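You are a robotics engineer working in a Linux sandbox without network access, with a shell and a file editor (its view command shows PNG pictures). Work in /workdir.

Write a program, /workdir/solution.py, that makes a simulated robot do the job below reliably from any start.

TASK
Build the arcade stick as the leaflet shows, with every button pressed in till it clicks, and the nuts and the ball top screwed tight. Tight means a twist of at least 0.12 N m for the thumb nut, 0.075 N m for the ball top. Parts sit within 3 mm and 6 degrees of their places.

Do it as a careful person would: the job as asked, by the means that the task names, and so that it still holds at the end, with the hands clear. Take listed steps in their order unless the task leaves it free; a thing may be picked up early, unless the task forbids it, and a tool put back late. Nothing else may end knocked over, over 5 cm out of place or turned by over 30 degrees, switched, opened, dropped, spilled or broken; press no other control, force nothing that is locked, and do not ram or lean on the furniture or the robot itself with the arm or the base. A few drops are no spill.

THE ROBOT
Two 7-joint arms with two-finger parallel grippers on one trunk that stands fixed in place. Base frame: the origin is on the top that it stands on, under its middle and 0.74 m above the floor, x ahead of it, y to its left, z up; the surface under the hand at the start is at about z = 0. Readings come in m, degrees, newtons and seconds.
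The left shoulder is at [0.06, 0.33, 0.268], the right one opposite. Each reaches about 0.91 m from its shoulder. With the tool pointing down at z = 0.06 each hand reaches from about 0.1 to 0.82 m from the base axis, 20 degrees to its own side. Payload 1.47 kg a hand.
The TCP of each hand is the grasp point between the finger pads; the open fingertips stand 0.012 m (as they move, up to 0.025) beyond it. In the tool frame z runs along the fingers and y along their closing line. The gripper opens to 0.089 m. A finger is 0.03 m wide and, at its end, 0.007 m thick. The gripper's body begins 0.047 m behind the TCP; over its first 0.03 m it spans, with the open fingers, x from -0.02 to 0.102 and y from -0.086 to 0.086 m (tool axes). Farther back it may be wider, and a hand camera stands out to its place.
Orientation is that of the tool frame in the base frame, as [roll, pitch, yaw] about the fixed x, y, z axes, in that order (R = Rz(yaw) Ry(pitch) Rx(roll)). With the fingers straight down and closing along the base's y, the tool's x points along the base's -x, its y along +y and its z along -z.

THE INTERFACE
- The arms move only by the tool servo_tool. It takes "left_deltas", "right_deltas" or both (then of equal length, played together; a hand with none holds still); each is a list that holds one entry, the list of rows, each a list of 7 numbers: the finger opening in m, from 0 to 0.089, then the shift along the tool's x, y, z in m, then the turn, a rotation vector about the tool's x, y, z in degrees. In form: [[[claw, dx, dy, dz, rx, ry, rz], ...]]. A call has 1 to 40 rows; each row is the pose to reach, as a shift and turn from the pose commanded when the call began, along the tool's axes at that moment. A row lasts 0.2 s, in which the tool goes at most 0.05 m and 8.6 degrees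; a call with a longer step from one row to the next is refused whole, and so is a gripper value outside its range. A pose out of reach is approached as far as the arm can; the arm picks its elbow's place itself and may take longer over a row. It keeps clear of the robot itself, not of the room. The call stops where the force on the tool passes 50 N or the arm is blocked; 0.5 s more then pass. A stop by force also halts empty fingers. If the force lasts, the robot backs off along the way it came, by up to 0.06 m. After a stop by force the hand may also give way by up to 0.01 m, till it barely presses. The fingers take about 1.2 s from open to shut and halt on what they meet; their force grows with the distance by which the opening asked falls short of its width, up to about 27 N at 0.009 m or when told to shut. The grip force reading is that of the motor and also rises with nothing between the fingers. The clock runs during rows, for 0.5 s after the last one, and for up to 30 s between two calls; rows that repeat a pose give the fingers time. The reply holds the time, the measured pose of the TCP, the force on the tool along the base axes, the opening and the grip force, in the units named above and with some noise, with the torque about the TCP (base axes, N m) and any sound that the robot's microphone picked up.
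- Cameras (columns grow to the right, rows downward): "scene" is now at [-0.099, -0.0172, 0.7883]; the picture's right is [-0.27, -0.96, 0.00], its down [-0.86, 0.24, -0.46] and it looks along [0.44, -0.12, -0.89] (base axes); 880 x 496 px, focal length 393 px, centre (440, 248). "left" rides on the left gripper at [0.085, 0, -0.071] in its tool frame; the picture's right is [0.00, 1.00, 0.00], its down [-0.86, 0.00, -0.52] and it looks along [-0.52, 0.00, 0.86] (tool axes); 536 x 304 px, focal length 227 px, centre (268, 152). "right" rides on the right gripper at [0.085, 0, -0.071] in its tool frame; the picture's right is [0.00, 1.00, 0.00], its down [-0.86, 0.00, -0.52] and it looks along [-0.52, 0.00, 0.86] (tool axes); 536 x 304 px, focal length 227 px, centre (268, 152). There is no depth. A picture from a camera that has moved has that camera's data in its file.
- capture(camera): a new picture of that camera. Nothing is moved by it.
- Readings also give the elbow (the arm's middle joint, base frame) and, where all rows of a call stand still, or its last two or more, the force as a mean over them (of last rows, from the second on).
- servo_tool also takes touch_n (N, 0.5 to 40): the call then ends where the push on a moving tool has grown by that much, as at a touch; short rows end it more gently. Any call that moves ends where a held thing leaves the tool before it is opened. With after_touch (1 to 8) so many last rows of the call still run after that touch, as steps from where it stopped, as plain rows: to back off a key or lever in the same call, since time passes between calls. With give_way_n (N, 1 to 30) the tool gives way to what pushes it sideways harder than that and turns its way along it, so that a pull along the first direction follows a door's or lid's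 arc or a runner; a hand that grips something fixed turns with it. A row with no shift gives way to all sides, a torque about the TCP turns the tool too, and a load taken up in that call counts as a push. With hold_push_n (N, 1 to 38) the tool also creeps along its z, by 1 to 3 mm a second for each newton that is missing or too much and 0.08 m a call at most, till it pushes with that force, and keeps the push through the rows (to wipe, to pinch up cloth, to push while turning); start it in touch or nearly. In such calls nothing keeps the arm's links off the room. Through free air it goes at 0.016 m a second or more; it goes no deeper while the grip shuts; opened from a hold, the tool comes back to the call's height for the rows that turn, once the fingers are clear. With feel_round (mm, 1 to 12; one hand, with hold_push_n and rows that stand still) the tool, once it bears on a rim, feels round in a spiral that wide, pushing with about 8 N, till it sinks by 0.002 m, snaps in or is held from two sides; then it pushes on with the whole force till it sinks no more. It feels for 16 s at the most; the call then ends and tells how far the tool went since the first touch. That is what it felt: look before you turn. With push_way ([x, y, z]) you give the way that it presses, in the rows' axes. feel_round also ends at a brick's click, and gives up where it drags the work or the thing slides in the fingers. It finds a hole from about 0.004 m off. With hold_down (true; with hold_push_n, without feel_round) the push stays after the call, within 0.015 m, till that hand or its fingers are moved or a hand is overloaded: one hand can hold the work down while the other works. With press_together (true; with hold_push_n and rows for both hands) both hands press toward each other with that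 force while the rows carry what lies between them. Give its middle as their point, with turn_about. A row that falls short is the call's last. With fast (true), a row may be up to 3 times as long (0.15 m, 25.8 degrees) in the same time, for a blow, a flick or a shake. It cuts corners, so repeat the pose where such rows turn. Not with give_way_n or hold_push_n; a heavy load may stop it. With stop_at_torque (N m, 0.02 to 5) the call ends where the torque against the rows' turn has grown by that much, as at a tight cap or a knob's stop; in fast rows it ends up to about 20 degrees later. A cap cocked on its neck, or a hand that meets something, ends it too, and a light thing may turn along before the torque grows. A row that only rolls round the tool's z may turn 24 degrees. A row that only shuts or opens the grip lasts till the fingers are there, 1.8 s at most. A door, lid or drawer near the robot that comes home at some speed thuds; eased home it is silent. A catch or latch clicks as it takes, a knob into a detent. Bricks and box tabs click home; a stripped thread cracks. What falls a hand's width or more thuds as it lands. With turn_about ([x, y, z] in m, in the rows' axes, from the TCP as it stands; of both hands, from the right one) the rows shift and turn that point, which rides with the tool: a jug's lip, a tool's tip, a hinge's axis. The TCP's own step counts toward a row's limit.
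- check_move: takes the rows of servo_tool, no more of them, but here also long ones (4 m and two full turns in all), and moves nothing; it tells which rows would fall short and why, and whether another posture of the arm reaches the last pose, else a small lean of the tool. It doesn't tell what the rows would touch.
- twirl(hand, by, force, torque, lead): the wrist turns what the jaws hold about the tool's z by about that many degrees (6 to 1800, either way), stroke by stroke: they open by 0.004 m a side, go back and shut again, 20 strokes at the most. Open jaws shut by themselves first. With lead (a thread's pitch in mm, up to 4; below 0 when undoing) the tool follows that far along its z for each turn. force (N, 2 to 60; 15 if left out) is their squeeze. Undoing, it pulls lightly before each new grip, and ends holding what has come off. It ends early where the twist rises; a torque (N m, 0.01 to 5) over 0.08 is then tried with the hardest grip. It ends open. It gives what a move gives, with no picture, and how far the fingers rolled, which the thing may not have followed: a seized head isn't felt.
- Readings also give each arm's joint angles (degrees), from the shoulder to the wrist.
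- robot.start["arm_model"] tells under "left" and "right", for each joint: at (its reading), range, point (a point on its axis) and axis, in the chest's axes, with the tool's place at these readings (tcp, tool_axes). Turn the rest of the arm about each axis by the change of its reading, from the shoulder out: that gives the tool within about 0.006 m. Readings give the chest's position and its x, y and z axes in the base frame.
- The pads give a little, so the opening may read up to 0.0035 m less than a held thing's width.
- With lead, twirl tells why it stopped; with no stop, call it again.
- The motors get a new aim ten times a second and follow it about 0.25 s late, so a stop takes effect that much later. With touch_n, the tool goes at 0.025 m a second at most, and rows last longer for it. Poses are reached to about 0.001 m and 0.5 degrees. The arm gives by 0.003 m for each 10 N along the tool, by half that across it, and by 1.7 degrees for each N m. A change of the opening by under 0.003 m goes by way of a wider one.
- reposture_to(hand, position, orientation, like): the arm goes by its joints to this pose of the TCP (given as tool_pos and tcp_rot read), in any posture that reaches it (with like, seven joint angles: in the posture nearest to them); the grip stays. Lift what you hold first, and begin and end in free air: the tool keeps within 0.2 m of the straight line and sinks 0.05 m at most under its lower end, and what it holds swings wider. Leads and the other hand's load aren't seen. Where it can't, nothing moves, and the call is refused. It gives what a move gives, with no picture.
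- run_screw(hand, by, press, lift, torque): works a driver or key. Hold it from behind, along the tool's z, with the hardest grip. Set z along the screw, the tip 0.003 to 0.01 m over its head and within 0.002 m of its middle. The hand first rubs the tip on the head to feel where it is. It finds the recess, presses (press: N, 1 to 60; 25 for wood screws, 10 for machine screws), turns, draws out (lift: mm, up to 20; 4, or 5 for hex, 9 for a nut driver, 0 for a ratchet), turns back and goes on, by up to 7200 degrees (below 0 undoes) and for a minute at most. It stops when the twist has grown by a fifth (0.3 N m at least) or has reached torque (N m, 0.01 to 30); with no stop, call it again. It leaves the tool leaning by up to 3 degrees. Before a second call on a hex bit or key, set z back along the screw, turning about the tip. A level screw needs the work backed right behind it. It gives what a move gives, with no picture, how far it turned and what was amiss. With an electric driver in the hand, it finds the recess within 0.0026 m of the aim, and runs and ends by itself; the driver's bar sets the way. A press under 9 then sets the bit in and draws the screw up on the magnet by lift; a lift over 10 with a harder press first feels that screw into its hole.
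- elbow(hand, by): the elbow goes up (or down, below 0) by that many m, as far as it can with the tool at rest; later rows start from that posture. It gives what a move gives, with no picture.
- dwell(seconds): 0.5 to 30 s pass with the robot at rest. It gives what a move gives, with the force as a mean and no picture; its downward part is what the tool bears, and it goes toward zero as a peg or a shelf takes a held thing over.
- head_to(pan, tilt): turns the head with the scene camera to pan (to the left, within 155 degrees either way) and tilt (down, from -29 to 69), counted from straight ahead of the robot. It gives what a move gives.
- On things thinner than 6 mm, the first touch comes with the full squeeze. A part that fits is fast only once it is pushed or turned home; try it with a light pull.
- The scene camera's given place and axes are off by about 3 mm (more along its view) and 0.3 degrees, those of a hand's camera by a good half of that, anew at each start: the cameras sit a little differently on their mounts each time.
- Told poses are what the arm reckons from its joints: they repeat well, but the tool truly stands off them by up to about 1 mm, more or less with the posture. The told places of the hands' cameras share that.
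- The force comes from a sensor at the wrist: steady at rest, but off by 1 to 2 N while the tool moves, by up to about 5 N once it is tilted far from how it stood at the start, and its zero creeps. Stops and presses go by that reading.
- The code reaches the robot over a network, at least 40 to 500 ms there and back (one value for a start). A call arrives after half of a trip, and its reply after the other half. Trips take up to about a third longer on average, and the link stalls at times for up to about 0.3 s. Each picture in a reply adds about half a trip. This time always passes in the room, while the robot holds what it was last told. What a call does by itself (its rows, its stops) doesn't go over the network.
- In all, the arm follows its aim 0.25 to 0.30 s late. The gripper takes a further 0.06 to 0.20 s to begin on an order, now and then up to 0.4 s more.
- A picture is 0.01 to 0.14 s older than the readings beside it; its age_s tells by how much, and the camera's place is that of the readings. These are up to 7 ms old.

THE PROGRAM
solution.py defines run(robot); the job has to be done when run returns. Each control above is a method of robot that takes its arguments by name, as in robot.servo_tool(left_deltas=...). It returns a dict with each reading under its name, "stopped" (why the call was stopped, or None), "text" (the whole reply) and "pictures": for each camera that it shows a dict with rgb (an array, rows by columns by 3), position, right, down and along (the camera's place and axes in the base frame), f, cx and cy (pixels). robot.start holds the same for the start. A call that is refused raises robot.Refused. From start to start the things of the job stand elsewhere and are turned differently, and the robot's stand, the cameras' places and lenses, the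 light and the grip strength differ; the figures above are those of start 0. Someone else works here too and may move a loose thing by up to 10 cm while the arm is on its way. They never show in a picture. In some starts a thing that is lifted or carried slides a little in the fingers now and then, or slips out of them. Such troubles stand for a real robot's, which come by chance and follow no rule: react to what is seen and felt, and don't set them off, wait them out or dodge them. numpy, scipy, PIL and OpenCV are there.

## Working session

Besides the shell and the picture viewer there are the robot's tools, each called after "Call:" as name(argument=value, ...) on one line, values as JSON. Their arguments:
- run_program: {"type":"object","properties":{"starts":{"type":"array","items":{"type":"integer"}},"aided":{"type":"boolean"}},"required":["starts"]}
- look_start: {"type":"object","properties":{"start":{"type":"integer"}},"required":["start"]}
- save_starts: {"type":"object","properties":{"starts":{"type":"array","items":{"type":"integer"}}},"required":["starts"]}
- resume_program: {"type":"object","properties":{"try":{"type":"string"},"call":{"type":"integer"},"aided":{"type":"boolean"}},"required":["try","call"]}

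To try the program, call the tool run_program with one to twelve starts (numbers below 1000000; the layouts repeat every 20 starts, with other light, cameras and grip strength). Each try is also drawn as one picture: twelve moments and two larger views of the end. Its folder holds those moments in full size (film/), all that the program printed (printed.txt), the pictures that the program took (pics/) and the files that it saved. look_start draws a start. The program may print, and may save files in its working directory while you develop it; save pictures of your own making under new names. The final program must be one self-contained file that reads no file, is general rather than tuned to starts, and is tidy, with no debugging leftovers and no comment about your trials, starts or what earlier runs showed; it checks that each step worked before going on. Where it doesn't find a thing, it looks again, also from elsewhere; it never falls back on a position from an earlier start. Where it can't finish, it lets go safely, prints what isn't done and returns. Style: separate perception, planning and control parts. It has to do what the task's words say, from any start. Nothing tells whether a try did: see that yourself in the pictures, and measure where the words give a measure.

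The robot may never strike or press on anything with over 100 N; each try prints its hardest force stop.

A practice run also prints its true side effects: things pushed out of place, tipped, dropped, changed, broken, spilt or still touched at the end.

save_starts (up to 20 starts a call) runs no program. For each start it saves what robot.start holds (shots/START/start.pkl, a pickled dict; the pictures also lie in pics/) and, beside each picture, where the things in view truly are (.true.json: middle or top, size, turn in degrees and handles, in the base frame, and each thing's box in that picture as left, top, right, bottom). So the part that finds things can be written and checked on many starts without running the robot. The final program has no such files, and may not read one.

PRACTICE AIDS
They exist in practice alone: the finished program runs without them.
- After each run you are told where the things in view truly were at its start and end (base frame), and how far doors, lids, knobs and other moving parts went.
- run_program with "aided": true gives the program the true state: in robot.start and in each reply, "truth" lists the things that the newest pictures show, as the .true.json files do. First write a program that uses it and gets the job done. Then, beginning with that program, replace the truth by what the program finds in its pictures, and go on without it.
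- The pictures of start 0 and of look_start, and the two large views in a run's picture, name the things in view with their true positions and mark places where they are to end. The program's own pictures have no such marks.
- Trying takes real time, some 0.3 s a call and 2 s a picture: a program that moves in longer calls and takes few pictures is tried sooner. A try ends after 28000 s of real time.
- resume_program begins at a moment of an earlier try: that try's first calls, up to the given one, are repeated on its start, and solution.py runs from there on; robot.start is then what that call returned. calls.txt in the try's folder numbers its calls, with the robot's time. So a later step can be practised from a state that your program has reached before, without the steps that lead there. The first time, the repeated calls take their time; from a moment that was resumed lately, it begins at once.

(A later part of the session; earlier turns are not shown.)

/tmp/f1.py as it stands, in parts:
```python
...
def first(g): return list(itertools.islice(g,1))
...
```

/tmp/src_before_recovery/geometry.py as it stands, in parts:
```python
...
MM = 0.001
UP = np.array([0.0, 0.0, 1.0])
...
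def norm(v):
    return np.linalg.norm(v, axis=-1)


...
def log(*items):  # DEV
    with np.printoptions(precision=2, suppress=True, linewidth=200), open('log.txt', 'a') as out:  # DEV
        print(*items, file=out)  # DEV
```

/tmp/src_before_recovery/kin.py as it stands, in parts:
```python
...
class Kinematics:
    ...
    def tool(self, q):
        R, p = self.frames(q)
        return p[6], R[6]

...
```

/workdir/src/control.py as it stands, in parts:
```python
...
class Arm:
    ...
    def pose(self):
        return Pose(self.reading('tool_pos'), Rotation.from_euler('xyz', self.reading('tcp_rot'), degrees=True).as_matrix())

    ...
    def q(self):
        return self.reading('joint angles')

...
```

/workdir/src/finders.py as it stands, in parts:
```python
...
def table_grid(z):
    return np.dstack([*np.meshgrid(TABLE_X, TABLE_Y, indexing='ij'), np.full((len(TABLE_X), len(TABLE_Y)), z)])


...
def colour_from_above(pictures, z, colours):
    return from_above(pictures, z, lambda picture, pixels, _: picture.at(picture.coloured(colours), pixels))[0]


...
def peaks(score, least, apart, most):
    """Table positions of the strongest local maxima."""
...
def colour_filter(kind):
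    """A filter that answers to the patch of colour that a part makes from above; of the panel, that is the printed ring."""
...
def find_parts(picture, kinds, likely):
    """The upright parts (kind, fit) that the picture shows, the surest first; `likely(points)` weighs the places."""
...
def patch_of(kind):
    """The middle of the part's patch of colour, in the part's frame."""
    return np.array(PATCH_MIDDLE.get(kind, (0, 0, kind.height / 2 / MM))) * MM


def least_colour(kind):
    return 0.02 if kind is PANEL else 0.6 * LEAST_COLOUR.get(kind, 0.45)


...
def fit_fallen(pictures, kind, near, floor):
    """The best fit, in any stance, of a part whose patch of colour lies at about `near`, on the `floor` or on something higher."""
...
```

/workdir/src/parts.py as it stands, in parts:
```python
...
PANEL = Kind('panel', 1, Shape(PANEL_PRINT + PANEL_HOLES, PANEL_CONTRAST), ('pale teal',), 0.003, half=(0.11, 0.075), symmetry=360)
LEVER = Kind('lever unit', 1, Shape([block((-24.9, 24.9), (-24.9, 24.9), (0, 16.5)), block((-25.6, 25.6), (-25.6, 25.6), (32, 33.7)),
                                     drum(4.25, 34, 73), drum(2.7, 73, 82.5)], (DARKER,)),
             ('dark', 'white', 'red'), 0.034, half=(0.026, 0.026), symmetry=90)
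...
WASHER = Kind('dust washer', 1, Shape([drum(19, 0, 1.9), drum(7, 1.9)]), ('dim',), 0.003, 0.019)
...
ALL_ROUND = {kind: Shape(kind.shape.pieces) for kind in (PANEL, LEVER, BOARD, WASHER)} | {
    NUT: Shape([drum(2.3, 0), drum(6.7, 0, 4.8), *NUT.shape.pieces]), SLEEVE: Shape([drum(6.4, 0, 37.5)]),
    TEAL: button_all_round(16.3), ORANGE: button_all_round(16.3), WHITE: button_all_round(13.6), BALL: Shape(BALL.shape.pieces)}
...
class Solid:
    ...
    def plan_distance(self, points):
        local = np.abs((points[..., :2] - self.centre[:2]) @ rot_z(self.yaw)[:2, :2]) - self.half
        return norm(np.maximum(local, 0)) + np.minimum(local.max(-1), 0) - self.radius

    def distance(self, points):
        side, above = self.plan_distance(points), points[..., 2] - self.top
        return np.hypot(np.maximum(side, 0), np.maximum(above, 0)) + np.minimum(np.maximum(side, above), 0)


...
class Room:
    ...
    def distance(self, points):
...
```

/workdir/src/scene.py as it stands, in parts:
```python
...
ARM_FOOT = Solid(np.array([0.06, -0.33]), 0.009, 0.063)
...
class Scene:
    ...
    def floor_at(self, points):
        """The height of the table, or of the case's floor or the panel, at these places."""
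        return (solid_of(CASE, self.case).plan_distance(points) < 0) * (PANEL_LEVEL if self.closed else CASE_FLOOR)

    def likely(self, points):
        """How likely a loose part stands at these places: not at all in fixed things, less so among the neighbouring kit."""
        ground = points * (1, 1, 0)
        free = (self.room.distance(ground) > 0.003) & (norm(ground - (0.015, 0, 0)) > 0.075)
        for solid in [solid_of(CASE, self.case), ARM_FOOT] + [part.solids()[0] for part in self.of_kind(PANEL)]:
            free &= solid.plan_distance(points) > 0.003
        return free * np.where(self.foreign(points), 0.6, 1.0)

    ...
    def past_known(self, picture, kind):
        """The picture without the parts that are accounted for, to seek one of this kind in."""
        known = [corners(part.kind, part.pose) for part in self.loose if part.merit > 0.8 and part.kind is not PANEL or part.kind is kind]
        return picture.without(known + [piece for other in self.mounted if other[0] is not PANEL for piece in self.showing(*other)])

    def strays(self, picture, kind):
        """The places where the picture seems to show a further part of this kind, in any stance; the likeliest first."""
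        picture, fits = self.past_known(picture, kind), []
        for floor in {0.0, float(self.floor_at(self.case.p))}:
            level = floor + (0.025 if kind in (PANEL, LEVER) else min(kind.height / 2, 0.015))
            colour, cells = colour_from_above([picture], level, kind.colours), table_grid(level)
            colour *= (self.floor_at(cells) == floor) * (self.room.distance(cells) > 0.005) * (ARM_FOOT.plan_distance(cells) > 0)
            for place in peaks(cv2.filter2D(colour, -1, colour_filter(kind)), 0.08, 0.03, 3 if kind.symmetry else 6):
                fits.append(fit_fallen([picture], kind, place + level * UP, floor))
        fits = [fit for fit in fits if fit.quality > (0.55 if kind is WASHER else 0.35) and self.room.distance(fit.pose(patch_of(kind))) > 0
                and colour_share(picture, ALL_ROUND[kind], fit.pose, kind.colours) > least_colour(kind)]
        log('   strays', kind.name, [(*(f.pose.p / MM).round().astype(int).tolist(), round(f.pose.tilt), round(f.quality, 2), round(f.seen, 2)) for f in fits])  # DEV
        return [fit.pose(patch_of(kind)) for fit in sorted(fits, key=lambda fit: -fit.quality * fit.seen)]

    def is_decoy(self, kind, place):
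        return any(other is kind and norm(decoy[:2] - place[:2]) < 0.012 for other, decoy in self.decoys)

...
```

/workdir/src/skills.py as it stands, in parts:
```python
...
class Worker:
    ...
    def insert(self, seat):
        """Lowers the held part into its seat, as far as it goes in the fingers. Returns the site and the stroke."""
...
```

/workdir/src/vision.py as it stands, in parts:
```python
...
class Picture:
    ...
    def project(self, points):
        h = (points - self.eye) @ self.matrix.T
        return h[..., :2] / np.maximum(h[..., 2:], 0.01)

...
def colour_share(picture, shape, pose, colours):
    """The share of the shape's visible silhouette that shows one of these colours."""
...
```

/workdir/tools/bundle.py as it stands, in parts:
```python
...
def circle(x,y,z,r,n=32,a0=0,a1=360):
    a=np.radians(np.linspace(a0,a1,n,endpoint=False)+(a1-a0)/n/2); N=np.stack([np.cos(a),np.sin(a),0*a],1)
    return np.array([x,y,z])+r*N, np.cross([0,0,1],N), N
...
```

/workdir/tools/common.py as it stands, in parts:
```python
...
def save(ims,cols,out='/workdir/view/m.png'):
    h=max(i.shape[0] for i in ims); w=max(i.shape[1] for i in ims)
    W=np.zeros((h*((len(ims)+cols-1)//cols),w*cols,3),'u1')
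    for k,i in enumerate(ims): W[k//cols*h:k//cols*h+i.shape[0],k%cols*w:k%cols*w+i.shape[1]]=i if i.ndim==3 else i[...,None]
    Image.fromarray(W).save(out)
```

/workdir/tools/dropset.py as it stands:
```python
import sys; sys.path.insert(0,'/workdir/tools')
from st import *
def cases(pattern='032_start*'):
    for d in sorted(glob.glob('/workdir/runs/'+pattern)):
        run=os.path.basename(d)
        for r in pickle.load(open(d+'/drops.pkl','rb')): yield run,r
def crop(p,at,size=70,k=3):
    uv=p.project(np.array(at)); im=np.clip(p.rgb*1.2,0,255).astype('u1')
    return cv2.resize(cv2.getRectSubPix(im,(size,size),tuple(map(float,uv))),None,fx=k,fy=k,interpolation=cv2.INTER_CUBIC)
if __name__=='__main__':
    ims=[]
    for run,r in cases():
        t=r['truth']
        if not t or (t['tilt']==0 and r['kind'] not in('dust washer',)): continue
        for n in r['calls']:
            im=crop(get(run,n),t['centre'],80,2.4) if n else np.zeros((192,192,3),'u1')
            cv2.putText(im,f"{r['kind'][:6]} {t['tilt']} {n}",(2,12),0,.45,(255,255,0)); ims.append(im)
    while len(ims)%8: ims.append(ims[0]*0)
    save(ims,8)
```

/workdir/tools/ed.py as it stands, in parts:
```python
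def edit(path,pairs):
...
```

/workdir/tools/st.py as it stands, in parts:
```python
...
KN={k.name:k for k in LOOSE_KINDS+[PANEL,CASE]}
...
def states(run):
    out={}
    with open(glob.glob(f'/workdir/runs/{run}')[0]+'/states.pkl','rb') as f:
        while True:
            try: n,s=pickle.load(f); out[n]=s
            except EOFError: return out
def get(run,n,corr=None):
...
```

```bash
cd /workdir; for r in runs/034_start81 runs/035_start84 runs/035_start86; do echo == $r; sed -n '/STEP shaft sleeve/,/STEP ball/p' $r/log.txt | grep -vE "picture|held0" | cut -c1-230 | head -34; done
```

```text
== runs/034_start81
STEP shaft sleeve [-58  -6] 672 1158.6
 approach shaft sleeve [ 471.6  -406.95    0.  ]  0 1.5 0.0136 0.014
   seen [ 471.08 -407.52    0.  ] 0.0 1.17 TRUE [471, -406, 19] yaw -159.0 tilt 0 z [0.0, 0.038]
   grip 0.0132 [-0.38 -0.28 -0.43]
 hover shaft sleeve 6.8 0.0
   held [-0.41  0.17  3.03] [ 260.2  -122.61  126.67] -164.7 lean 0.1 0.88 0.56 TRUE [260, -123, 149] yaw 36.0 tilt 0 z [0.13, 0.168]
   case [ 266.67 -180.93] -89.89 0.94 0.39
     # 685 servo_tool 1179.3 ['stopped in row 7 touch'] [-0.2  0.2  1. ]
   left 36.8 [0.24 0.33] TRUE [261, -124, 101] yaw 36.0 tilt 0 z [0.082, 0.12]
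     # 686 servo_tool 1180.6 ['stopped in row 3 touch'] [-0.2  0.6  0.8]
   left 36.8 [0.44 0.53] TRUE [261, -124, 101] yaw 36.0 tilt 0 z [0.082, 0.12]
     # 687 servo_tool 1186.8 ['the right tool went since the first touch: [-0.003, 0.0, -0.0399]', 'stopped in row 2 (right hand): it sank and bears again, or is held from two sides'] [0.  0.6 1.3]
   case [ 266.68 -180.7 ] -89.86 0.93 0.35
   sits shaft sleeve [-1.99  0.03] 0.61 1.0 colour 0.64
   sits shaft sleeve [-1.99  0.03] 0.61 1.0 colour 0.64
STEP dust washer [-58  -6] 692 1191.3
 approach dust washer [396.86  54.1   10.  ]  0 1.3 0.0375 0.014
   seen [396.64  54.83  10.  ] 0.0 0.93 TRUE [396, 54, 11] yaw 78.0 tilt 0 z [0.01, 0.013]
   grip 0.0381 [-0.14  0.57 -0.32]
 hover dust washer 7.9 0.0
   held [ 0.55  0.36 -0.  ] [ 260.45 -123.22  129.7 ] -14.8 lean 0.1 0.74 0.83 TRUE [260, -123, 131] yaw 63.0 tilt 0 z [0.13, 0.132]
   case [ 266.6  -180.49] -89.86 0.94 0.36
     # 705 servo_tool 1211.0 ['stopped in row 7 touch'] [-0.1  0.3  1.2]
   left 25.4 [0.39 0.08] TRUE [261, -122, 81] yaw 63.0 tilt 0 z [0.08, 0.083]
     # 706 servo_tool 1212.3 ['stopped in row 3 touch'] [-0.5  0.8  1.4]
   left 25.3 [ 0.69 -0.02] TRUE [261, -122, 81] yaw 63.0 tilt 0 z [0.08, 0.083]
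     # 707 servo_tool 1221.7 ['the right tool went since the first touch: [-0.0037, -0.0012, -0.0254]', 'stopped in row 2 (right hand): it sank and bears again, or is held from two sides'] [-0.8  0.6  1.4]
   case [ 266.67 -180.51] -89.84 0.93 0.31
   sits dust washer [-2.01 -0.86] 0.97 0.66 colour 0.95
   sits dust washer [-2.01 -0.86] 0.97 0.66 colour 0.95
STEP ball top [-58  -6] 712 1226.1
== runs/035_start84
STEP shaft sleeve [-58  -6] 593 1038.3
 approach shaft sleeve [ 422.54 -480.21    0.  ]  0 1.2 0.0136 0.014
   seen [ 422.08 -480.27    0.  ] 0.0 1.05 TRUE [423, -480, 19] yaw 9.0 tilt 0 z [0.0, 0.038]
   grip 0.0137 [ 0.52  0.87 -1.03]
 hover shaft sleeve 7.0 0.0
   held [1.35 0.98 0.  ] [ 258.31 -223.4   130.  ] -150.1 lean 0.1 0.77 0.57 TRUE [259, -222, 149] yaw -141.0 tilt 0 z [0.13, 0.168]
   case [ 264.74 -280.27] -89.97 0.94 0.39
     # 606 servo_tool 1059.4 ['stopped in row 6 touch'] [-0.1 -0.3  1.5]
   left 40.2 [ 0.5  -0.62] TRUE [260, -221, 101] yaw -141.0 tilt 0 z [0.082, 0.12]
     # 607 servo_tool 1060.7 ['stopped in row 3 touch'] [ 0.4 -0.7  1.6]
   left 40.0 [ 1.   -0.12] TRUE [260, -221, 101] yaw -141.0 tilt 0 z [0.082, 0.12]
     # 608 servo_tool 1066.8 ['the right tool went since the first touch: [-0.002, -0.001, -0.04]', 'stopped in row 2 (right hand): it sank and bears again, or is held from two sides'] [-0.5 -1.   2.4]
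   case [ 264.64 -279.96] -90.03 0.94 0.35
   sits shaft sleeve [-1.53  0.5 ] 0.55 1.0 colour 0.66
   sits shaft sleeve [-1.53  0.5 ] 0.55 1.0 colour 0.66
STEP dust washer [-58  -6] 613 1071.6
 approach dust washer [ 500.99 -127.12   10.  ]  0 1.5 0.0375 0.014
   seen [ 501.23 -125.8    10.  ] 0.0 0.94 TRUE [502, -126, 11] yaw 98.0 tilt 0 z [0.01, 0.013]
   grip 0.0374 [-0.63 -0.3  -0.72]
 hover dust washer 9.5 0.0
   held [0.22 1.19 0.01] [ 257.61 -222.2   130.  ] -0.0 lean 0.3 0.8 0.8 TRUE [259, -222, 131] yaw 98.0 tilt 1 z [0.13, 0.133]
   case [ 264.62 -280.11] -89.99 0.92 0.37
     # 626 servo_tool 1090.3 ['stopped in row 7 touch'] [-0.1 -0.3  1.9]
   left 25.5 [0.6  0.51] TRUE [260, -221, 81] yaw 98.0 tilt 1 z [0.08, 0.083]
     # 627 servo_tool 1091.6 ['stopped in row 4 touch'] [-0.1 -0.6  1.4]
   left 25.3 [0.9  0.31] TRUE [260, -222, 81] yaw 97.0 tilt 1 z [0.079, 0.083]
     # 628 servo_tool 1100.7 ['the right tool went since the first touch: [-0.0023, 0.0002, -0.0058]', 'stopped in row 2 (right hand): it sank and bears again, or is held from two sides'] [-0.1 -0.8  2.1]
     # 629 servo_tool 1102.0 ['stopped in row 3 touch'] [ 0.2 -0.4  1.1]
TROUBLE the dust washer slipped out of the fingers 630
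 hover dust washer 7.4 0.0
   case [ 264.71 -280.16] -90.01 0.92 0.37
   sits dust washer [-1.08  0.48] 0.13 0.61 colour 0.61
   sits dust washer [-3.34  4.21] 0.22 0.69 colour 0.58
SEEK dust washer [ 258.24 -221.12] 634
== runs/035_start86
STEP shaft sleeve [-58  -6] 554 956.4
 approach shaft sleeve [ 424.33 -303.68    0.  ]  0 2.1 0.0136 0.014
   seen [ 424.29 -303.92    0.  ] 0.0 1.2 TRUE [424, -304, 19] yaw 137.0 tilt 0 z [0.0, 0.038]
   grip 0.0132 [-0.19  0.22  0.07]
 hover shaft sleeve 9.2 0.0
   held [-0.96  0.55  0.  ] [ 259.55 -320.63  130.  ] -179.7 lean 0.0 0.75 0.52 TRUE [260, -321, 149] yaw -43.0 tilt 0 z [0.13, 0.168]
   case [ 266.06 -379.09] -89.7 0.91 0.42
     # 567 servo_tool 978.8 ['stopped in row 15 touch'] [-0.1 -0.3  0.3]
   left -0.1 [ 0.29 -0.21] TRUE [260, -321, 61] yaw -43.0 tilt 0 z [0.042, 0.08]
   case [ 266.11 -379.06] -89.69 0.89 0.36
   sits shaft sleeve [0.22 0.49] 0.58 1.0 colour 0.65
   sits shaft sleeve [0.22 0.49] 0.58 1.0 colour 0.65
STEP dust washer [-58  -6] 572 983.2
 approach dust washer [ 444.3  -145.68   10.  ]  0 2.3 0.0375 0.014
   seen [ 443.99 -142.61   10.  ] 0.0 0.87 TRUE [444, -144, 11] yaw 86.0 tilt 0 z [0.01, 0.013]
   grip 0.0372 [ 0.11 -0.09 -0.22]
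 hover dust washer 11.7 0.0
   held [ 0.72  0.36 -0.  ] [ 259.37 -321.57  129.9 ] 0.4 lean 0.2 0.78 0.8 TRUE [259, -322, 131] yaw 86.0 tilt 0 z [0.13, 0.132]
   case [ 266.15 -379.13] -89.61 0.9 0.38
     # 585 servo_tool 1001.3 ['stopped in row 7 touch'] [ 0.1 -0.2 -0.1]
   left 25.0 [-0.48 -0.1 ] TRUE [259, -321, 81] yaw 86.0 tilt 0 z [0.08, 0.082]
   case [ 266.11 -379.19] -89.62 0.87 0.32
   sits dust washer [0.41 0.02] 0.94 0.61 colour 0.94
   sits dust washer [0.41 0.02] 0.94 0.61 colour 0.94
STEP ball top [-58  -6] 591 1009.4
```

```bash
cd /workdir; for r in runs/036_start88 runs/036_start89 runs/036_start90; do echo "=== $r"; grep -nE "^STEP|DROPPED|^SEEK|TROUBLE|GAVE|identify|set down|approach|no grasp|sink short|not there|TRUE" $r/log.txt | grep -vE "held |left |seen " | sed -E 's/np.float64\(([^)]*)\)/\1/g; s/  +/ /g' | cut -c1-110 | head -0; done; cat tools/fallen_bench2.py; python3 - <<'E'
import sys; sys.path.insert(0,'/workdir/tools')
from st import *
S=states('036_start90'); n=sorted(S)[20]; print(S[n]['truth'][:2])
E
```

```text
=== runs/036_start88
=== runs/036_start89
=== runs/036_start90
"""Re-fits every examine of a run (pictures between 'strays' and 'identify')."""
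from dropset import *
import re
def examines(run):
    ns=[]; last=None
    for l in open(f'/workdir/runs/{run}/log.txt'):
        if l.startswith('  picture'): ns.append(int(l.split()[1]))
        if l.startswith('   strays'): first=ns[-1]; ns=[]
        m=re.match(r'   identify (.*?) \[(.*?)\].*\] ([\d.]+) ([\d.]+) ([\d.]+)',l)
        if m:
            if ns: yield KN[m.group(1)],np.array(m.group(2).split(),float)*MM,float(m.group(3)),float(m.group(4)),ns[-3:],first
            ns=[]
if __name__=='__main__':
    run=sys.argv[1]; seen=collections=__import__('collections').Counter()
    for kind,p0,tilt,q,ns,first in examines(run):
        if len(sys.argv)>2 and sys.argv[2] not in kind.name: continue
        ps=[get(run,n) for n in ns]; sc=ps[-1].scene
        T=[t for p in ps for t in p.truth if t['name'].endswith(kind.name)]
        t=min(T,key=lambda t:norm(np.array(t['centre'][:2])-p0[:2]),default=None)
        real=t is not None and norm(np.array(t['centre'][:2])-p0[:2])<.04
        key=(kind.name,t['tilt'],t['centre'][2]>.04) if real else (kind.name,'decoy'); seen[key]+=1
        if seen[key]>(4 if real else 7): continue
        place=p0+(0,0,.01*(tilt<100)); floor=float(sc.floor_at(place)); t0=time.time()
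        fit=fit_fallen([sc.past_known(p,kind) for p in ps],kind,place,floor)
        mid=corners(kind,fit.pose); mid=(mid.min(0)+mid.max(0))/2
        print(ns[0],f"{kind.name:14s} was {tilt:5.1f} {q:.2f} now {fit.pose.tilt:5.1f} q {fit.quality:.2f} seen {fit.seen:.2f} {time.time()-t0:.1f}s",*(('true',t['tilt'],(mid-t['centre'])/MM) if real else ('DECOY',mid/MM)))
[{'name': 'encoder board', 'centre': [0.445, -0.415, 0.006], 'size': [0.066, 0.04, 0.011], 'yaw': -108.0, 'tilt': 0, 'foot_top_z': [0.0, 0.011]}, {'name': 'lever unit', 'centre': [0.491, -0.31, 0.042], 'size': [0.052, 0.052, 0.083], 'yaw': -88.0, 'tilt': 0, 'foot_top_z': [0.0, 0.083]}]
```

```bash
cd /workdir; cat > tools/seek_bench.py <<'E'
"""Lists the SEEK events of runs with the truth of the lost part."""
from st import *
import re
def seeks(run):
    want=None; dropped=None
    for l in open(f'/workdir/runs/{run}/log.txt'):
        if l.startswith(('DROPPED','   set down','   sink short','   not there','TROUBLE')): 
            if not (l.startswith('TROUBLE') and dropped): dropped=l.split()[0]+l.split()[1]
        m=re.match(r'SEEK (.*?) \[(.*?)\]',l)
        if m: want=(KN[m.group(1)],np.array(m.group(2).split(),float)*MM,dropped); dropped=None
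        elif want and l.startswith('  picture'):
            yield (*want,int(l.split()[1])); want=None
def lost_truth(p,kind,near):
    T=[t for t in p.truth or [] if t['name'].endswith(kind.name)]
    known=[q.pose.p for q in p.scene.loose if q.kind is kind]+[(p.scene.case@s).p for k,s in p.scene.mounted if k is kind]
    T=[t for t in T if all(norm(np.array(t['centre'][:2])-k[:2])>.008 for k in known)]
    return min(T,key=lambda t:norm(np.array(t['centre'][:2])-near),default=None)
if __name__=='__main__':
    for run in sys.argv[1:]:
        for kind,near,why,n in seeks(run):
            p=get(run,n); t=lost_truth(p,kind,near)
            print(run[4:],n,kind.name,why,(near/MM).round(),*( ('->',(np.array(t['centre'])*1000-np.r_[near/MM,0]).round(),'tilt',t['tilt']) if t else ('none',)))
E
python3 tools/seek_bench.py 036_start88 036_start89 036_start90 034_start82 2>&1 | cut -c1-130; cat tools/dropset.py | head -30
```

```text
start88 54 lever unit DROPPEDlever [ 435. -165.] -> [ 8.  3. 42.] tilt 0
start88 251 encoder board DROPPEDencoder [481. 117.] -> [27.  3.  6.] tilt 0
start88 429 panel DROPPEDpanel [293.  28.] -> [ 1.  1. 14.] tilt 0
start88 478 thumb nut DROPPEDthumb [ 342. -346.] -> [ 34. -14.   8.] tilt 180
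start88 507 thumb nut setdown [ 455. -300.] -> [0. 8. 9.] tilt 90
start88 528 thumb nut sinkshort [ 455. -300.] -> [0. 8. 9.] tilt 90
start88 549 thumb nut sinkshort [ 455. -300.] -> [-0.  8.  9.] tilt 90
start88 571 thumb nut sinkshort [ 455. -300.] -> [-0.  8.  9.] tilt 90
start88 592 thumb nut sinkshort [ 455. -299.] -> [-0.  7.  9.] tilt 90
start88 613 thumb nut sinkshort [ 455. -300.] -> [-0.  8.  9.] tilt 90
start88 634 thumb nut sinkshort [ 455. -300.] -> [-0.  8.  9.] tilt 90
start88 689 thumb nut DROPPEDthumb [ 102. -156.] -> [-48.  -3.   8.] tilt 180
start88 724 thumb nut setdown [140.  60.] -> [9. 2. 8.] tilt 0
start88 783 thumb nut setdown [ 411. -420.] -> [-1.  0.  8.] tilt 0
start88 831 teal button DROPPEDteal [ 339. -402.] -> [23. -1. 16.] tilt 84
start88 860 teal button setdown [ 455. -435.] -> [-1. -1. 14.] tilt 0
start88 996 orange button DROPPEDorange [ 381. -279.] -> [-46. -62.  14.] tilt 180
start88 1025 orange button setdown [ 381. -420.] -> [-13.  -8.  16.] tilt 84
start88 1054 orange button setdown [ 395. -435.] -> [ 1. -1. 14.] tilt 0
start88 1140 white button DROPPEDwhite [ 188. -429.] -> [75. 41. 13.] tilt 84
start88 1193 white button setdown [ 306. -436.] -> [-13.  -5.  13.] tilt 84
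start88 1263 white button setdown [ 425. -436.] -> [ 0. -1. 14.] tilt 0
start88 1316 white button setdown [ 350. -390.] none
start88 1367 white button DROPPEDwhite [  91. -112.] -> [ 78. -36.  13.] tilt 84
start88 1397 white button setdown [395. -75.] -> [ 1. 14. 13.] tilt 84
start88 1426 white button setdown [ 425. -120.] -> [ 0.  0. 14.] tilt 0
start88 1447 white button sinkshort [ 425. -121.] -> [-0.  1. 14.] tilt 0
start88 1468 white button sinkshort [ 424. -119.] -> [ 1. -1. 14.] tilt 0
start88 1490 white button sinkshort [ 425. -121.] -> [-0.  1. 14.] tilt 0
start89 53 lever unit DROPPEDlever [ 426. -251.] -> [-29. -23.  42.] tilt 0
start89 188 encoder board DROPPEDencoder [ 461. -347.] -> [-4.  5.  6.] tilt 0
start89 234 panel DROPPEDpanel [ 225. -118.] -> [ 2. -1. 14.] tilt 0
start89 283 thumb nut DROPPEDthumb [ 386. -367.] -> [-21.  49.   9.] tilt 90
start89 340 thumb nut setdown [ 171. -570.] -> [0. 1. 8.] tilt 0
start89 380 thumb nut sinkshort [ 359. -285.] -> [ 0. -0.  8.] tilt 0
start89 401 thumb nut sinkshort [ 359. -285.] -> [ 0. -0.  8.] tilt 0
start89 422 thumb nut sinkshort [ 359. -285.] -> [ 0. -0.  8.] tilt 0
start89 443 thumb nut sinkshort [ 359. -284.] -> [ 0. -0.  8.] tilt 0
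start89 464 thumb nut sinkshort [ 359. -285.] -> [-0. -0.  8.] tilt 0
start89 492 thumb nut DROPPEDthumb [ 359. -285.] -> [12. 14.  9.] tilt 90
start89 521 thumb nut setdown [ 456. -240.] -> [0. 1. 8.] tilt 0
start89 622 thumb nut setdown [ 411. -315.] -> [5. 7. 9.] tilt 90
start89 651 thumb nut setdown [ 440. -285.] -> [ 1. -1.  8.] tilt 0
start89 705 teal button DROPPEDteal [ 400. -631.] -> [ 72. -74.  16.] tilt 84
start89 738 teal button setdown [ 425. -539.] -> [ 0. -0. 14.] tilt 0
start89 793 teal button setdown [ 156. -584.] -> [ 0. -1. 14.] tilt 0
start89 897 orange button DROPPEDorange [ 259. -638.] -> [-52.  15.  14.] tilt 180
start89 932 orange button setdown [ 170. -571.] -> [-19.  -2.  16.] tilt 84
start89 962 orange button setdown [ 139. -585.] -> [ 0.  2. 14.] tilt 0
start89 1036 white button DROPPEDwhite [ 408. -716.] -> [-57.  84.  14.] tilt 0
start89 1089 white button setdown [ 291. -630.] none
start89 1141 white button DROPPEDwhite [ 208. -661.] -> [ -6. -59.  13.] tilt 84
start89 1172 white button setdown [ 139. -630.] -> [ 1.  1. 14.] tilt 0
start89 1224 shaft sleeve DROPPEDshaft [ 382. -464.] -> [ 22. -16.   7.] tilt 90
start89 1253 shaft sleeve setdown [ 440. -510.] -> [-1. -0. 19.] tilt 0
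start89 1300 dust washer DROPPEDdust [ 408. -177.] -> [-39.  10.   1.] tilt 180
start89 1376 dust washer TROUBLEthe [ 259. -320.] -> [ 0.  1. 78.] tilt 136
start89 1415 dust washer setdown [ 411. -286.] -> [-1. -0.  1.] tilt 180
start89 1439 dust washer TROUBLEthe [ 409. -286.] -> [-5.  4.  1.] tilt 0
start90 60 lever unit DROPPEDlever [ 490. -321.] -> [ 1. 11. 42.] tilt 0
start90 256 encoder board DROPPEDencoder [ 447. -415.] -> [4. 3. 6.] tilt 0
start90 304 panel DROPPEDpanel [ 226. -162.] -> [-0. -2. 14.] tilt 0
start90 354 thumb nut DROPPEDthumb [ 392. -678.] -> [-19. 257.   8.] tilt 0
start90 421 thumb nut DROPPEDthumb [ 300. -666.] -> [34. -7. 10.] tilt 56
start90 452 thumb nut setdown [ 305. -585.] -> [6. 6. 9.] tilt 90
start90 483 thumb nut setdown [ 304. -646.] -> [-0.  8.  9.] tilt 57
start90 512 thumb nut setdown [ 305. -630.] -> [3. 6. 9.] tilt 57
start90 541 thumb nut setdown [ 305. -615.] -> [6. 0. 9.] tilt 57
start90 570 thumb nut setdown [ 305. -616.] -> [ 5. -2.  9.] tilt 57
start90 600 thumb nut setdown [ 293. -617.] -> [ 20. 723.  52.] tilt 0
start90 632 thumb nut setdown [ 305. -645.] -> [-0.  0.  8.] tilt 0
start90 689 teal button DROPPEDteal [  57. -575.] -> [-24. 118.  14.] tilt 0
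start90 718 teal button setdown [ 261. -645.] -> [-1.  1. 14.] tilt 0
start90 793 teal button setdown [ 290. -644.] -> [ 0.  1. 14.] tilt 0
start90 875 orange button DROPPEDorange [ 411. -558.] -> [-33.  69.  14.] tilt 0
start90 967 white button DROPPEDwhite [ 158. -538.] -> [-25.  26.  13.] tilt 84
start90 996 white button setdown [ 140. -586.] -> [-6. 13. 13.] tilt 84
start90 1025 white button setdown [ 141. -586.] -> [-7. 14. 13.] tilt 84
start90 1054 white button setdown [ 141. -586.] -> [-4. 15. 13.] tilt 84
start90 1083 white button setdown [ 140. -585.] -> [-3. 14. 13.] tilt 84
start90 1112 white button setdown [ 141. -585.] -> [ 4. 14. 13.] tilt 84
start90 1142 white button setdown [ 140. -585.] -> [ 3. 14. 13.] tilt 84
start90 1179 white button DROPPEDwhite [ 236. -576.] -> [ 13. -73.  13.] tilt 84
start90 1208 white button setdown [ 245. -645.] -> [ -3. -14.  13.] tilt 84
start90 1237 white button setdown [ 246. -645.] -> [ -3. -14.  13.] tilt 84
start90 1266 white button setdown [ 245. -645.] -> [ -3. -13.  13.] tilt 84
start90 1295 white button setdown [ 245. -646.] -> [  5. -12.  13.] tilt 84
start90 1324 white button setdown [ 259. -646.] -> [12. -7. 13.] tilt 84
start90 1354 white button setdown [ 275. -645.] none
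start90 1368 shaft sleeve DROPPEDshaft [ 510. -237.] -> [-4. -1. 19.] tilt 0
start90 1403 shaft sleeve TROUBLEthe [ 261. -323.] -> [-1. -0. 27.] tilt 0
start90 1569 dust washer DROPPEDdust [ 494. -165.] -> [-37.  22.   1.] tilt 180
start90 1628 dust washer TROUBLEthe [ 457. -144.] -> [ 8. 10.  1.] tilt 0
start82 383 orange button setdown [ 291. -628.] -> [25. -8. 16.] tilt 84
start82 412 orange button setdown [ 410. -630.] -> [-1.  1. 14.] tilt 0
start82 495 orange button setdown [ 156. -630.] -> [-1. -0. 14.] tilt 0
import sys; sys.path.insert(0,'/workdir/tools')
from st import *
def cases(pattern='032_start*'):
    for d in sorted(glob.glob('/workdir/runs/'+pattern)):
        run=os.path.basename(d)
        for r in pickle.load(open(d+'/drops.pkl','rb')): yield run,r
def crop(p,at,size=70,k=3):
    uv=p.project(np.array(at)); im=np.clip(p.rgb*1.2,0,255).astype('u1')
    return cv2.resize(cv2.getRectSubPix(im,(size,size),tuple(map(float,uv))),None,fx=k,fy=k,interpolation=cv2.INTER_CUBIC)
if __name__=='__main__':
    ims=[]
    for run,r in cases():
        t=r['truth']
        if not t or (t['tilt']==0 and r['kind'] not in('dust washer',)): continue
        for n in r['calls']:
            im=crop(get(run,n),t['centre'],80,2.4) if n else np.zeros((192,192,3),'u1')
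            cv2.putText(im,f"{r['kind'][:6]} {t['tilt']} {n}",(2,12),0,.45,(255,255,0)); ims.append(im)
    while len(ims)%8: ims.append(ims[0]*0)
    save(ims,8)
```

```bash
cd /workdir; grep -n -B7 -m2 "sink short" runs/036_start88/log.txt | cut -c1-200 | tail -9; grep -n -B7 "sink short" runs/036_start88/log.txt | cut -c1-200 | tail -18; grep -n -B7 -m2 "sink short" runs/036_start89/log.txt | cut -c1-200; grep -c "sink short" runs/03[145]*/log.txt
```

```text
--
253-   identify thumb nut [ 455.22 -300.48   10.05] axis [-0.01  1.   -0.03] 91.9 0.62 1.0
254-    TRUE [455, -292, 9] yaw -180.0 tilt 90 z [-0.004, 0.022]
255- approach thumb nut [ 455.22 -300.48   10.05] leaning 36 11.5 0.0195 0.014
256-  picture 542 1006.4 [ 455.5 -250.8  125.1] [-103.  -13.  129.  129.  -26.   62.  -50.]
257-   fallen seen [-0.16  0.23  0.  ] 0.9 1.0
258-   seen [ 455.06 -300.25   10.05] -0.2 2.0 TRUE [455, -292, 9] yaw -180.0 tilt 90 z [-0.004, 0.022]
259-     # 544 servo_tool 1011.8 ['stopped in row 10 touch'] [-0.1 -0.7  1.3]
260:   sink short [0.18 2.03 6.83]
--
793-   identify white button [ 425.49 -120.72    1.41] axis [-0.06  0.03  1.  ] 3.8 0.61 1.0
794-    TRUE [425, -120, 14] yaw -49.0 tilt 0 z [0.0, 0.029]
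795- approach white button [ 425.49 -120.72    0.  ]  0 1.3 0.0268 0.014
796-  picture 1461 2615.0 [ 425.4 -120.3  135.5] [-58. -24.  85. 134.  31.  52.  52.]
797-   fallen seen [-1.87  1.59  0.  ] 0.55 1.0
798-   seen [ 423.62 -119.12    0.  ] 0.0 2.0 TRUE [425, -120, 14] yaw -49.0 tilt 0 z [0.0, 0.029]
799-     # 1463 servo_tool 2619.0 ['stopped in row 4 touch'] [-0.5 -1.1  0.8]
800:   sink short [ 0.08 -0.48 17.74]
--
807-   identify white button [ 424.95 -121.23    1.24] axis [-0.01  0.04  1.  ] 2.5 0.62 1.0
808-    TRUE [425, -120, 14] yaw -49.0 tilt 0 z [0.0, 0.029]
809- approach white button [ 424.95 -121.23    0.  ]  0 1.3 0.0268 0.014
810-  picture 1483 2659.7 [ 425.  -120.6  135.5] [-62.  25.  95. 134. -32.  53. -67.]
811-   fallen seen [0.23 0.29 0.  ] 0.67 1.0
812-   seen [ 425.18 -120.95    0.  ] 0.0 2.0 TRUE [425, -120, 14] yaw -49.0 tilt 0 z [0.0, 0.029]
813-     # 1485 servo_tool 2663.8 ['stopped in row 4 touch'] [-0.6 -1.2  1.1]
814:   sink short [-0.18  0.15 17.44]
217-   case [ 265.52 -378.6 ] -89.85 0.75 0.6
218-   sits thumb nut [ 0.34 -0.72] 0.91 1.0 colour 0.78
219-STEP thumb nut [ 98 -63] 369 693.6
220- approach thumb nut [ 360.03 -283.93    0.  ]  0 6.9 0.0195 0.014
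221-  picture 373 700.2 [ 360.5 -284.4  123.9] [  4. -24.   4. 159.   2.  45.   7.]
222-   seen [ 358.76 -284.8     0.  ] 0.0 0.96 TRUE [359, -285, 8] yaw 123.0 tilt 0 z [0.0, 0.016]
223-     # 375 servo_tool 705.4 ['stopped in row 7 touch'] [0.  0.8 0.3]
224:   sink short [0.64 1.1  8.6 ]
--
231-   identify thumb nut [ 358.86 -283.93   -0.04] axis [ 0.   -0.04  1.  ] 2.2 0.74 1.0
232-    TRUE [359, -285, 8] yaw 123.0 tilt 0 z [0.0, 0.016]
233- approach thumb nut [ 358.86 -283.93    0.  ]  0 7.6 0.0195 0.014
234-  picture 394 742.9 [ 358.7 -283.8  123.2] [  5. -24.   4. 159.   2.  45.   7.]
235-   fallen seen [-0.08 -0.89  0.  ] 0.79 1.0
236-   seen [ 358.78 -284.83    0.  ] 0.0 2.0 TRUE [359, -285, 8] yaw 123.0 tilt 0 z [0.0, 0.016]
237-     # 396 servo_tool 748.0 ['stopped in row 7 touch'] [-0.3  1.   0.4]
238:   sink short [0.62 0.63 8.8 ]
runs/031_start65/log.txt:0
runs/031_start68/log.txt:0
runs/031_start75/log.txt:0
runs/031_start76/log.txt:0
runs/034_start80/log.txt:0
runs/034_start81/log.txt:0
runs/034_start82/log.txt:0
runs/034_start83/log.txt:0
runs/035_start84/log.txt:0
runs/035_start85/log.txt:0
runs/035_start86/log.txt:0
runs/035_start87/log.txt:0
```

```bash
cd /workdir; cat tools/vis.py; cat > /tmp/a.py <<'E'
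import sys; sys.path.insert(0,'/workdir/tools')
from st import *
ims=[]
for run,n in (('036_start88',542),('036_start88',1483),('036_start89',373),('036_start89',380)):
    p=get(run,n); im=np.clip(p.rgb*1.2,0,255).astype('u1'); ims.append(im)
    print(run,n,p.tool.p/MM,[ (t['name'],t['centre']) for t in p.truth if norm(np.array(t['centre'][:2])-p.tool.p[:2])<.11], [(k.name,v.p/MM,round(v.yaw)) for k,v in p.scene.homes.items()], p.scene.room.leaflets)
save(ims,2)
E
python3 /tmp/a.py
```

```text
import sys; sys.path.insert(0,'/workdir/tools'); sys.path.insert(0,'/workdir/src')
from common import loadpic, save
from vision import *
import glob,json,time
np.set_printoptions(precision=4,suppress=True,linewidth=170)
def load(f,width=None,spheres=None,corr=np.zeros(7)):
    s=loadpic(f); fingers=()
    if width is not None:
        cam=Pose(s['position'],np.column_stack([s['right'],s['down'],s['along']])); tool=cam@CAMERA_IN_TOOL.inverse()
        fingers=[tool(p) for p in finger_pieces(width)]
    base=np.vstack([HEAD_POLE[:12]]+[sphere_chain((60,y,20),(60,y,260),52) for y in (330,-330)]+[np.array([[0.06,y,0.0,0.066]]) for y in (.33,-.33)])
    p=Picture(s,corr,base if spheres is None else spheres,fingers); p.name=f
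    if width is not None: p.tool=tool
    return p
def draw(p,items,k=2,crop=None,mask=True):
    im=np.clip(p.rgb*1.15,0,255); 
    if mask: im[~p.clear]=im[~p.clear]*0.6+[50,0,50]
    im=cv2.resize(im.astype('u1'),None,fx=k,fy=k,interpolation=cv2.INTER_CUBIC); al=[]
    for kind,pose,label in items:
        e=outline(p,kind.shape,pose,200); uv=p.project(pose(e.points)); al.append(uv)
        off,ok=nearest_edges(p,e,uv,1.5)
        for a,o in zip(uv,ok): cv2.circle(im,tuple(np.round(((np.clip(a,-2000,2000)+.5)*k-.5)*16).astype(int)),12,(0,255,0) if o else (255,0,0),-1,cv2.LINE_AA,4)
        if label: cv2.putText(im,label,tuple(((np.clip(uv.min(0),0,2000))*k).astype(int)),0,0.4,(255,255,0))
    if crop:
        uv=np.vstack(al); c=((uv.min(0)+uv.max(0))/2*k); im=cv2.getRectSubPix(im,(crop,crop),tuple(map(float,c)))
    return im
036_start88 542 [ 455.5 -250.8  125.1] [('lever unit', [0.438, -0.167, 0.042]), ('thumb nut', [0.455, -0.292, 0.009]), ('orange button', [0.488, -0.235, 0.014]), ('orange button', [0.382, -0.277, 0.014])] [('panel', array([293.11,  27.95,  12.  ]), 4)] [(np.float64(0.03949999999997656), np.float64(0.3554999999999702), np.float64(0.5350000000000004)), (np.float64(-0.4555000000000129), np.float64(-0.009500000000022053), np.float64(0.5425000000000004))]
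036_start88 1483 [ 425.  -120.6  135.5] [('lever unit', [0.436, -0.166, 0.042]), ('white button', [0.425, -0.12, 0.014])] [('panel', array([293.11,  27.95,  12.  ]), 4)] [(np.float64(0.03949999999997656), np.float64(0.3554999999999702), np.float64(0.5350000000000004)), (np.float64(-0.4555000000000129), np.float64(-0.009500000000022053), np.float64(0.5425000000000004))]
036_start89 373 [ 360.5 -284.4  123.9] [('lever unit', [0.259, -0.321, 0.05]), ('thumb nut', [0.359, -0.285, 0.008]), ('thumb nut', [0.327, -0.281, 0.064]), ('thumb nut', [0.365, -0.318, 0.009])] [('panel', array([ 224.44, -117.4 ,   12.  ]), -26)] [(np.float64(-0.16550000000001908), np.float64(0.23549999999997273), np.float64(0.5375000000000005)), (np.float64(-0.6305000000000092), np.float64(-0.1895000000000182), np.float64(0.5400000000000005))]
036_start89 380 [ 374.7 -284.9  188.5] [('thumb nut', [0.359, -0.285, 0.008]), ('thumb nut', [0.327, -0.281, 0.064]), ('thumb nut', [0.365, -0.319, 0.009])] [('panel', array([ 224.44, -117.4 ,   12.  ]), -26)] [(np.float64(-0.16550000000001908), np.float64(0.23549999999997273), np.float64(0.5375000000000005)), (np.float64(-0.6305000000000092), np.float64(-0.1895000000000182), np.float64(0.5400000000000005))]
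```

View /workdir/view/m.png

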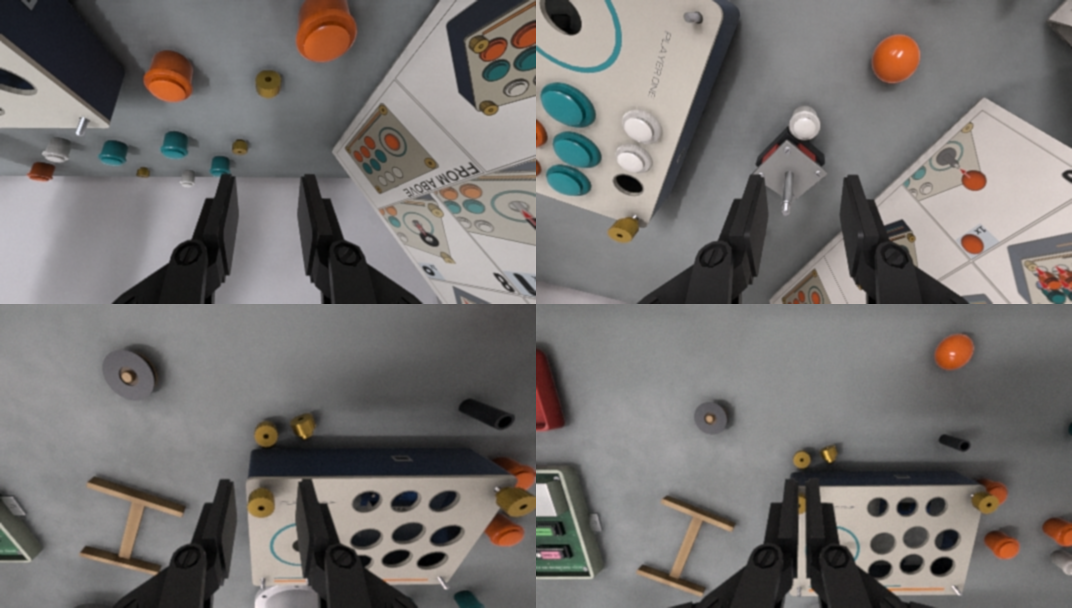

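```bash
cd /workdir; cp -r src backup/src_0920; cat tools/ed.py; python3 - <<'E'
import sys; sys.path.insert(0,'/workdir/tools')
from ed import edit
edit('scene.py',[(("    def strays(self, picture, kind):","    def is_decoy(self"),'''    def strays(self, picture, kind, near=None):
        """The places where the picture seems to show a further part of this kind, in any stance; the likeliest first.

        A part that was lost `near` some place has most likely stayed close to it.
        """
        def prior(points):
            return 1.0 if near is None else 1 / (1 + (norm((points - near)[..., :2]) / 0.15) ** 2)

        picture = self.past_known(picture, kind)
        fits = [fit for _, fit in find_parts(picture, [kind] * (kind is not PANEL), lambda points: self.likely(points) * prior(points))]
        for floor in {0.0, float(self.floor_at(self.case.p))}:
            level = floor + (0.025 if kind in (PANEL, LEVER) else min(kind.height / 2, 0.015))
            colour, cells = colour_from_above([picture], level, kind.colours), table_grid(level)
            colour *= (self.floor_at(cells) == floor) * (self.room.distance(cells) > 0.005) * (ARM_FOOT.plan_distance(cells) > 0)
            answer = cv2.filter2D(colour, -1, colour_filter(kind))
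            places = peaks(np.minimum(answer, 0.3) ** 2 * answer * (answer > 0.08) * prior(cells) ** 3, 0, 0.03, 3 if kind.symmetry else 5)
            fits += [fit_fallen([picture], kind, place + level * UP, floor) for place in places]
        fits = [fit for fit in fits if fit.quality > (0.55 if kind is WASHER else 0.35) and self.room.distance(fit.pose(patch_of(kind))) > 0
                and colour_share(picture, ALL_ROUND[kind], fit.pose, kind.colours) > least_colour(kind)]
        fits.sort(key=lambda fit: -fit.quality * fit.seen ** 0.5 * prior(fit.pose.p))
        log('   strays', kind.name, [(*(f.pose.p / MM).round().astype(int).tolist(), round(f.pose.tilt), round(float(f.quality), 2), round(f.seen, 2)) for f in fits[:4]])  # DEV
        return [fit.pose(patch_of(kind)) for fit in fits]

''')])
E
grep -n "def is_decoy" src/scene.py
cat >> tools/seek_bench.py <<'E'
E
cat > tools/seek_rank.py <<'E'
from seek_bench import *
import scene as S
S.log=lambda *a:None
seen=set()
for run in sys.argv[1].split(','):
    for kind,near,why,n in seeks(run):
        if len(sys.argv)>2 and sys.argv[2] not in kind.name: continue
        p=get(run,n); t=lost_truth(p,kind,near)
        if not t or norm(np.array(t['centre'][:2])-near)>.2: continue
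        key=(kind.name,t['tilt'],*np.round(np.array(t['centre'][:2])/.03))
        if key in seen: continue
        seen.add(key); t0=time.time()
        pl=p.scene.strays(p,kind,np.r_[near,0]); c=np.array(t['centre'])
        d=[norm(x[:2]-c[:2]) for x in pl]; rank=next((k for k,x in enumerate(d) if x<(.07 if kind is PANEL else .025)),None)
        print(run[9:],n,kind.name[:6],t['tilt'],'rank',rank,'of',len(pl),f'{time.time()-t0:.1f}s', '' if rank==0 else [(x/MM).round().astype(int).tolist() for x in pl[:3]],'' if rank==0 else c/MM)
E
(python3 tools/seek_rank.py 036_start88,034_start82 > /tmp/r1.txt 2>&1 &  python3 tools/seek_rank.py 036_start89 > /tmp/r2.txt 2>&1; wait; python3 tools/seek_rank.py 036_start90 > /tmp/r3.txt 2>&1); cat /tmp/r[123].txt | cut -c1-170
```

```text
def edit(path,pairs):
    path='/workdir/src/'+path; s=open(path).read()
    for a,b in pairs:
        if isinstance(a,tuple):
            assert s.count(a[0])==1,(path,a[0],s.count(a[0])); i=s.index(a[0]); j=s.index(a[1],i) if a[1] else len(s); s=s[:i]+b+s[j:]
        else:
            assert s.count(a)==1,(path,a,s.count(a)); s=s.replace(a,b)
    open(path,'w').write(s)
208:    def is_decoy(self, kind, place):
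88 54 lever  0 rank 0 of 7 3.4s  
88 251 encode 0 rank 0 of 7 4.0s  
88 429 panel 0 rank 0 of 1 2.8s  
88 478 thumb  180 rank 0 of 2 0.3s  
88 507 thumb  90 rank 0 of 1 0.3s  
88 689 thumb  180 rank 0 of 2 0.3s  
88 724 thumb  0 rank 0 of 2 0.3s  
88 783 thumb  0 rank 0 of 3 0.5s  
88 831 teal b 84 rank 0 of 1 0.3s  
88 860 teal b 0 rank 0 of 2 0.3s  
88 996 orange 180 rank 0 of 3 0.5s  
88 1025 orange 84 rank 0 of 1 0.3s  
88 1054 orange 0 rank 0 of 2 0.3s  
88 1140 white  84 rank None of 7 3.3s [[211, -239, 65], [211, -241, 64], [300, -262, 67]] [ 263. -388.   13.]
88 1193 white  84 rank 0 of 6 3.4s  
88 1263 white  0 rank 0 of 8 3.3s  
88 1367 white  84 rank 0 of 5 3.3s  
88 1397 white  84 rank 0 of 2 3.2s  
88 1426 white  0 rank 0 of 6 3.4s  
82 383 orange 84 rank 0 of 1 0.3s  
82 412 orange 0 rank 0 of 2 0.3s  
82 495 orange 0 rank 0 of 2 0.3s  
89 53 lever  0 rank 0 of 5 3.8s  
89 188 encode 0 rank 0 of 4 2.1s  
89 234 panel 0 rank 0 of 2 5.6s  
89 283 thumb  90 rank 0 of 1 0.3s  
89 340 thumb  0 rank 0 of 2 0.3s  
89 380 thumb  0 rank 0 of 3 0.5s  
89 492 thumb  90 rank 0 of 2 0.5s  
89 521 thumb  0 rank 0 of 3 0.5s  
89 622 thumb  90 rank 0 of 1 0.3s  
89 651 thumb  0 rank 0 of 2 0.3s  
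89 705 teal b 84 rank 0 of 1 0.3s  
89 738 teal b 0 rank 0 of 2 0.3s  
89 793 teal b 0 rank 0 of 2 0.3s  
89 897 orange 180 rank None of 0 0.3s [] [ 207. -623.   14.]
89 932 orange 84 rank 0 of 2 0.3s  
89 962 orange 0 rank 0 of 2 0.3s  
89 1036 white  0 rank 0 of 3 2.8s  
89 1141 white  84 rank 0 of 9 3.4s  
89 1172 white  0 rank 0 of 6 3.3s  
89 1224 shaft  90 rank 0 of 8 1.3s  
89 1253 shaft  0 rank 0 of 6 1.0s  
89 1300 dust w 180 rank None of 0 1.3s [] [ 369. -167.    1.]
89 1376 dust w 136 rank 0 of 3 1.4s  
89 1415 dust w 180 rank 0 of 2 1.6s  
89 1439 dust w 0 rank 0 of 2 1.1s  
90 60 lever  0 rank 0 of 7 3.2s  
90 256 encode 0 rank 0 of 4 2.1s  
90 304 panel 0 rank 0 of 1 2.9s  
90 421 thumb  56 rank 0 of 3 0.5s  
90 452 thumb  90 rank 1 of 3 0.5s [[324, -669, 12], [312, -583, 9], [324, -669, 8]] [ 311. -579.    9.]
90 483 thumb  57 rank 0 of 2 0.5s  
90 541 thumb  57 rank 0 of 2 0.5s  
90 632 thumb  0 rank 0 of 3 0.5s  
90 689 teal b 0 rank 0 of 2 0.3s  
90 718 teal b 0 rank 0 of 2 0.3s  
90 793 teal b 0 rank 0 of 2 0.3s  
90 875 orange 0 rank 0 of 1 0.3s  
90 967 white  84 rank 0 of 3 3.1s  
90 996 white  84 rank 0 of 3 3.0s  
90 1054 white  84 rank 0 of 4 3.1s  
90 1179 white  84 rank 0 of 3 3.3s  
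90 1324 white  84 rank 0 of 2 3.2s  
90 1368 shaft  0 rank 0 of 3 0.9s  
90 1403 shaft  0 rank 0 of 4 1.4s  
90 1569 dust w 180 rank 0 of 1 1.0s  
90 1628 dust w 0 rank 0 of 2 1.0s  
```

```bash
cd /workdir; cat > /tmp/a.py <<'E'
import sys; sys.path.insert(0,'/workdir/tools')
from st import *
ims=[]
for run,n,c in (('036_start88',1140,(263,-388,13)),('036_start89',897,(207,-623,14)),('036_start89',1300,(369,-167,1)),('036_start89',283,(365,-318,9))):
    p=get(run,n); im=np.clip(p.rgb*1.2,0,255).astype('u1').copy(); cv2.circle(im,tuple(p.project(np.array(c)*MM).astype(int).tolist()),26,(255,0,255),1); ims.append(im)
save(ims,2)
E
python3 /tmp/a.py; sed -n '/^SEEK thumb nut \[ 386/,+22p' runs/036_start89/log.txt | cut -c1-200 | sed -E 's/np.float64\(([^)]*)\)/\1/g'
```

```text
(no output)
```

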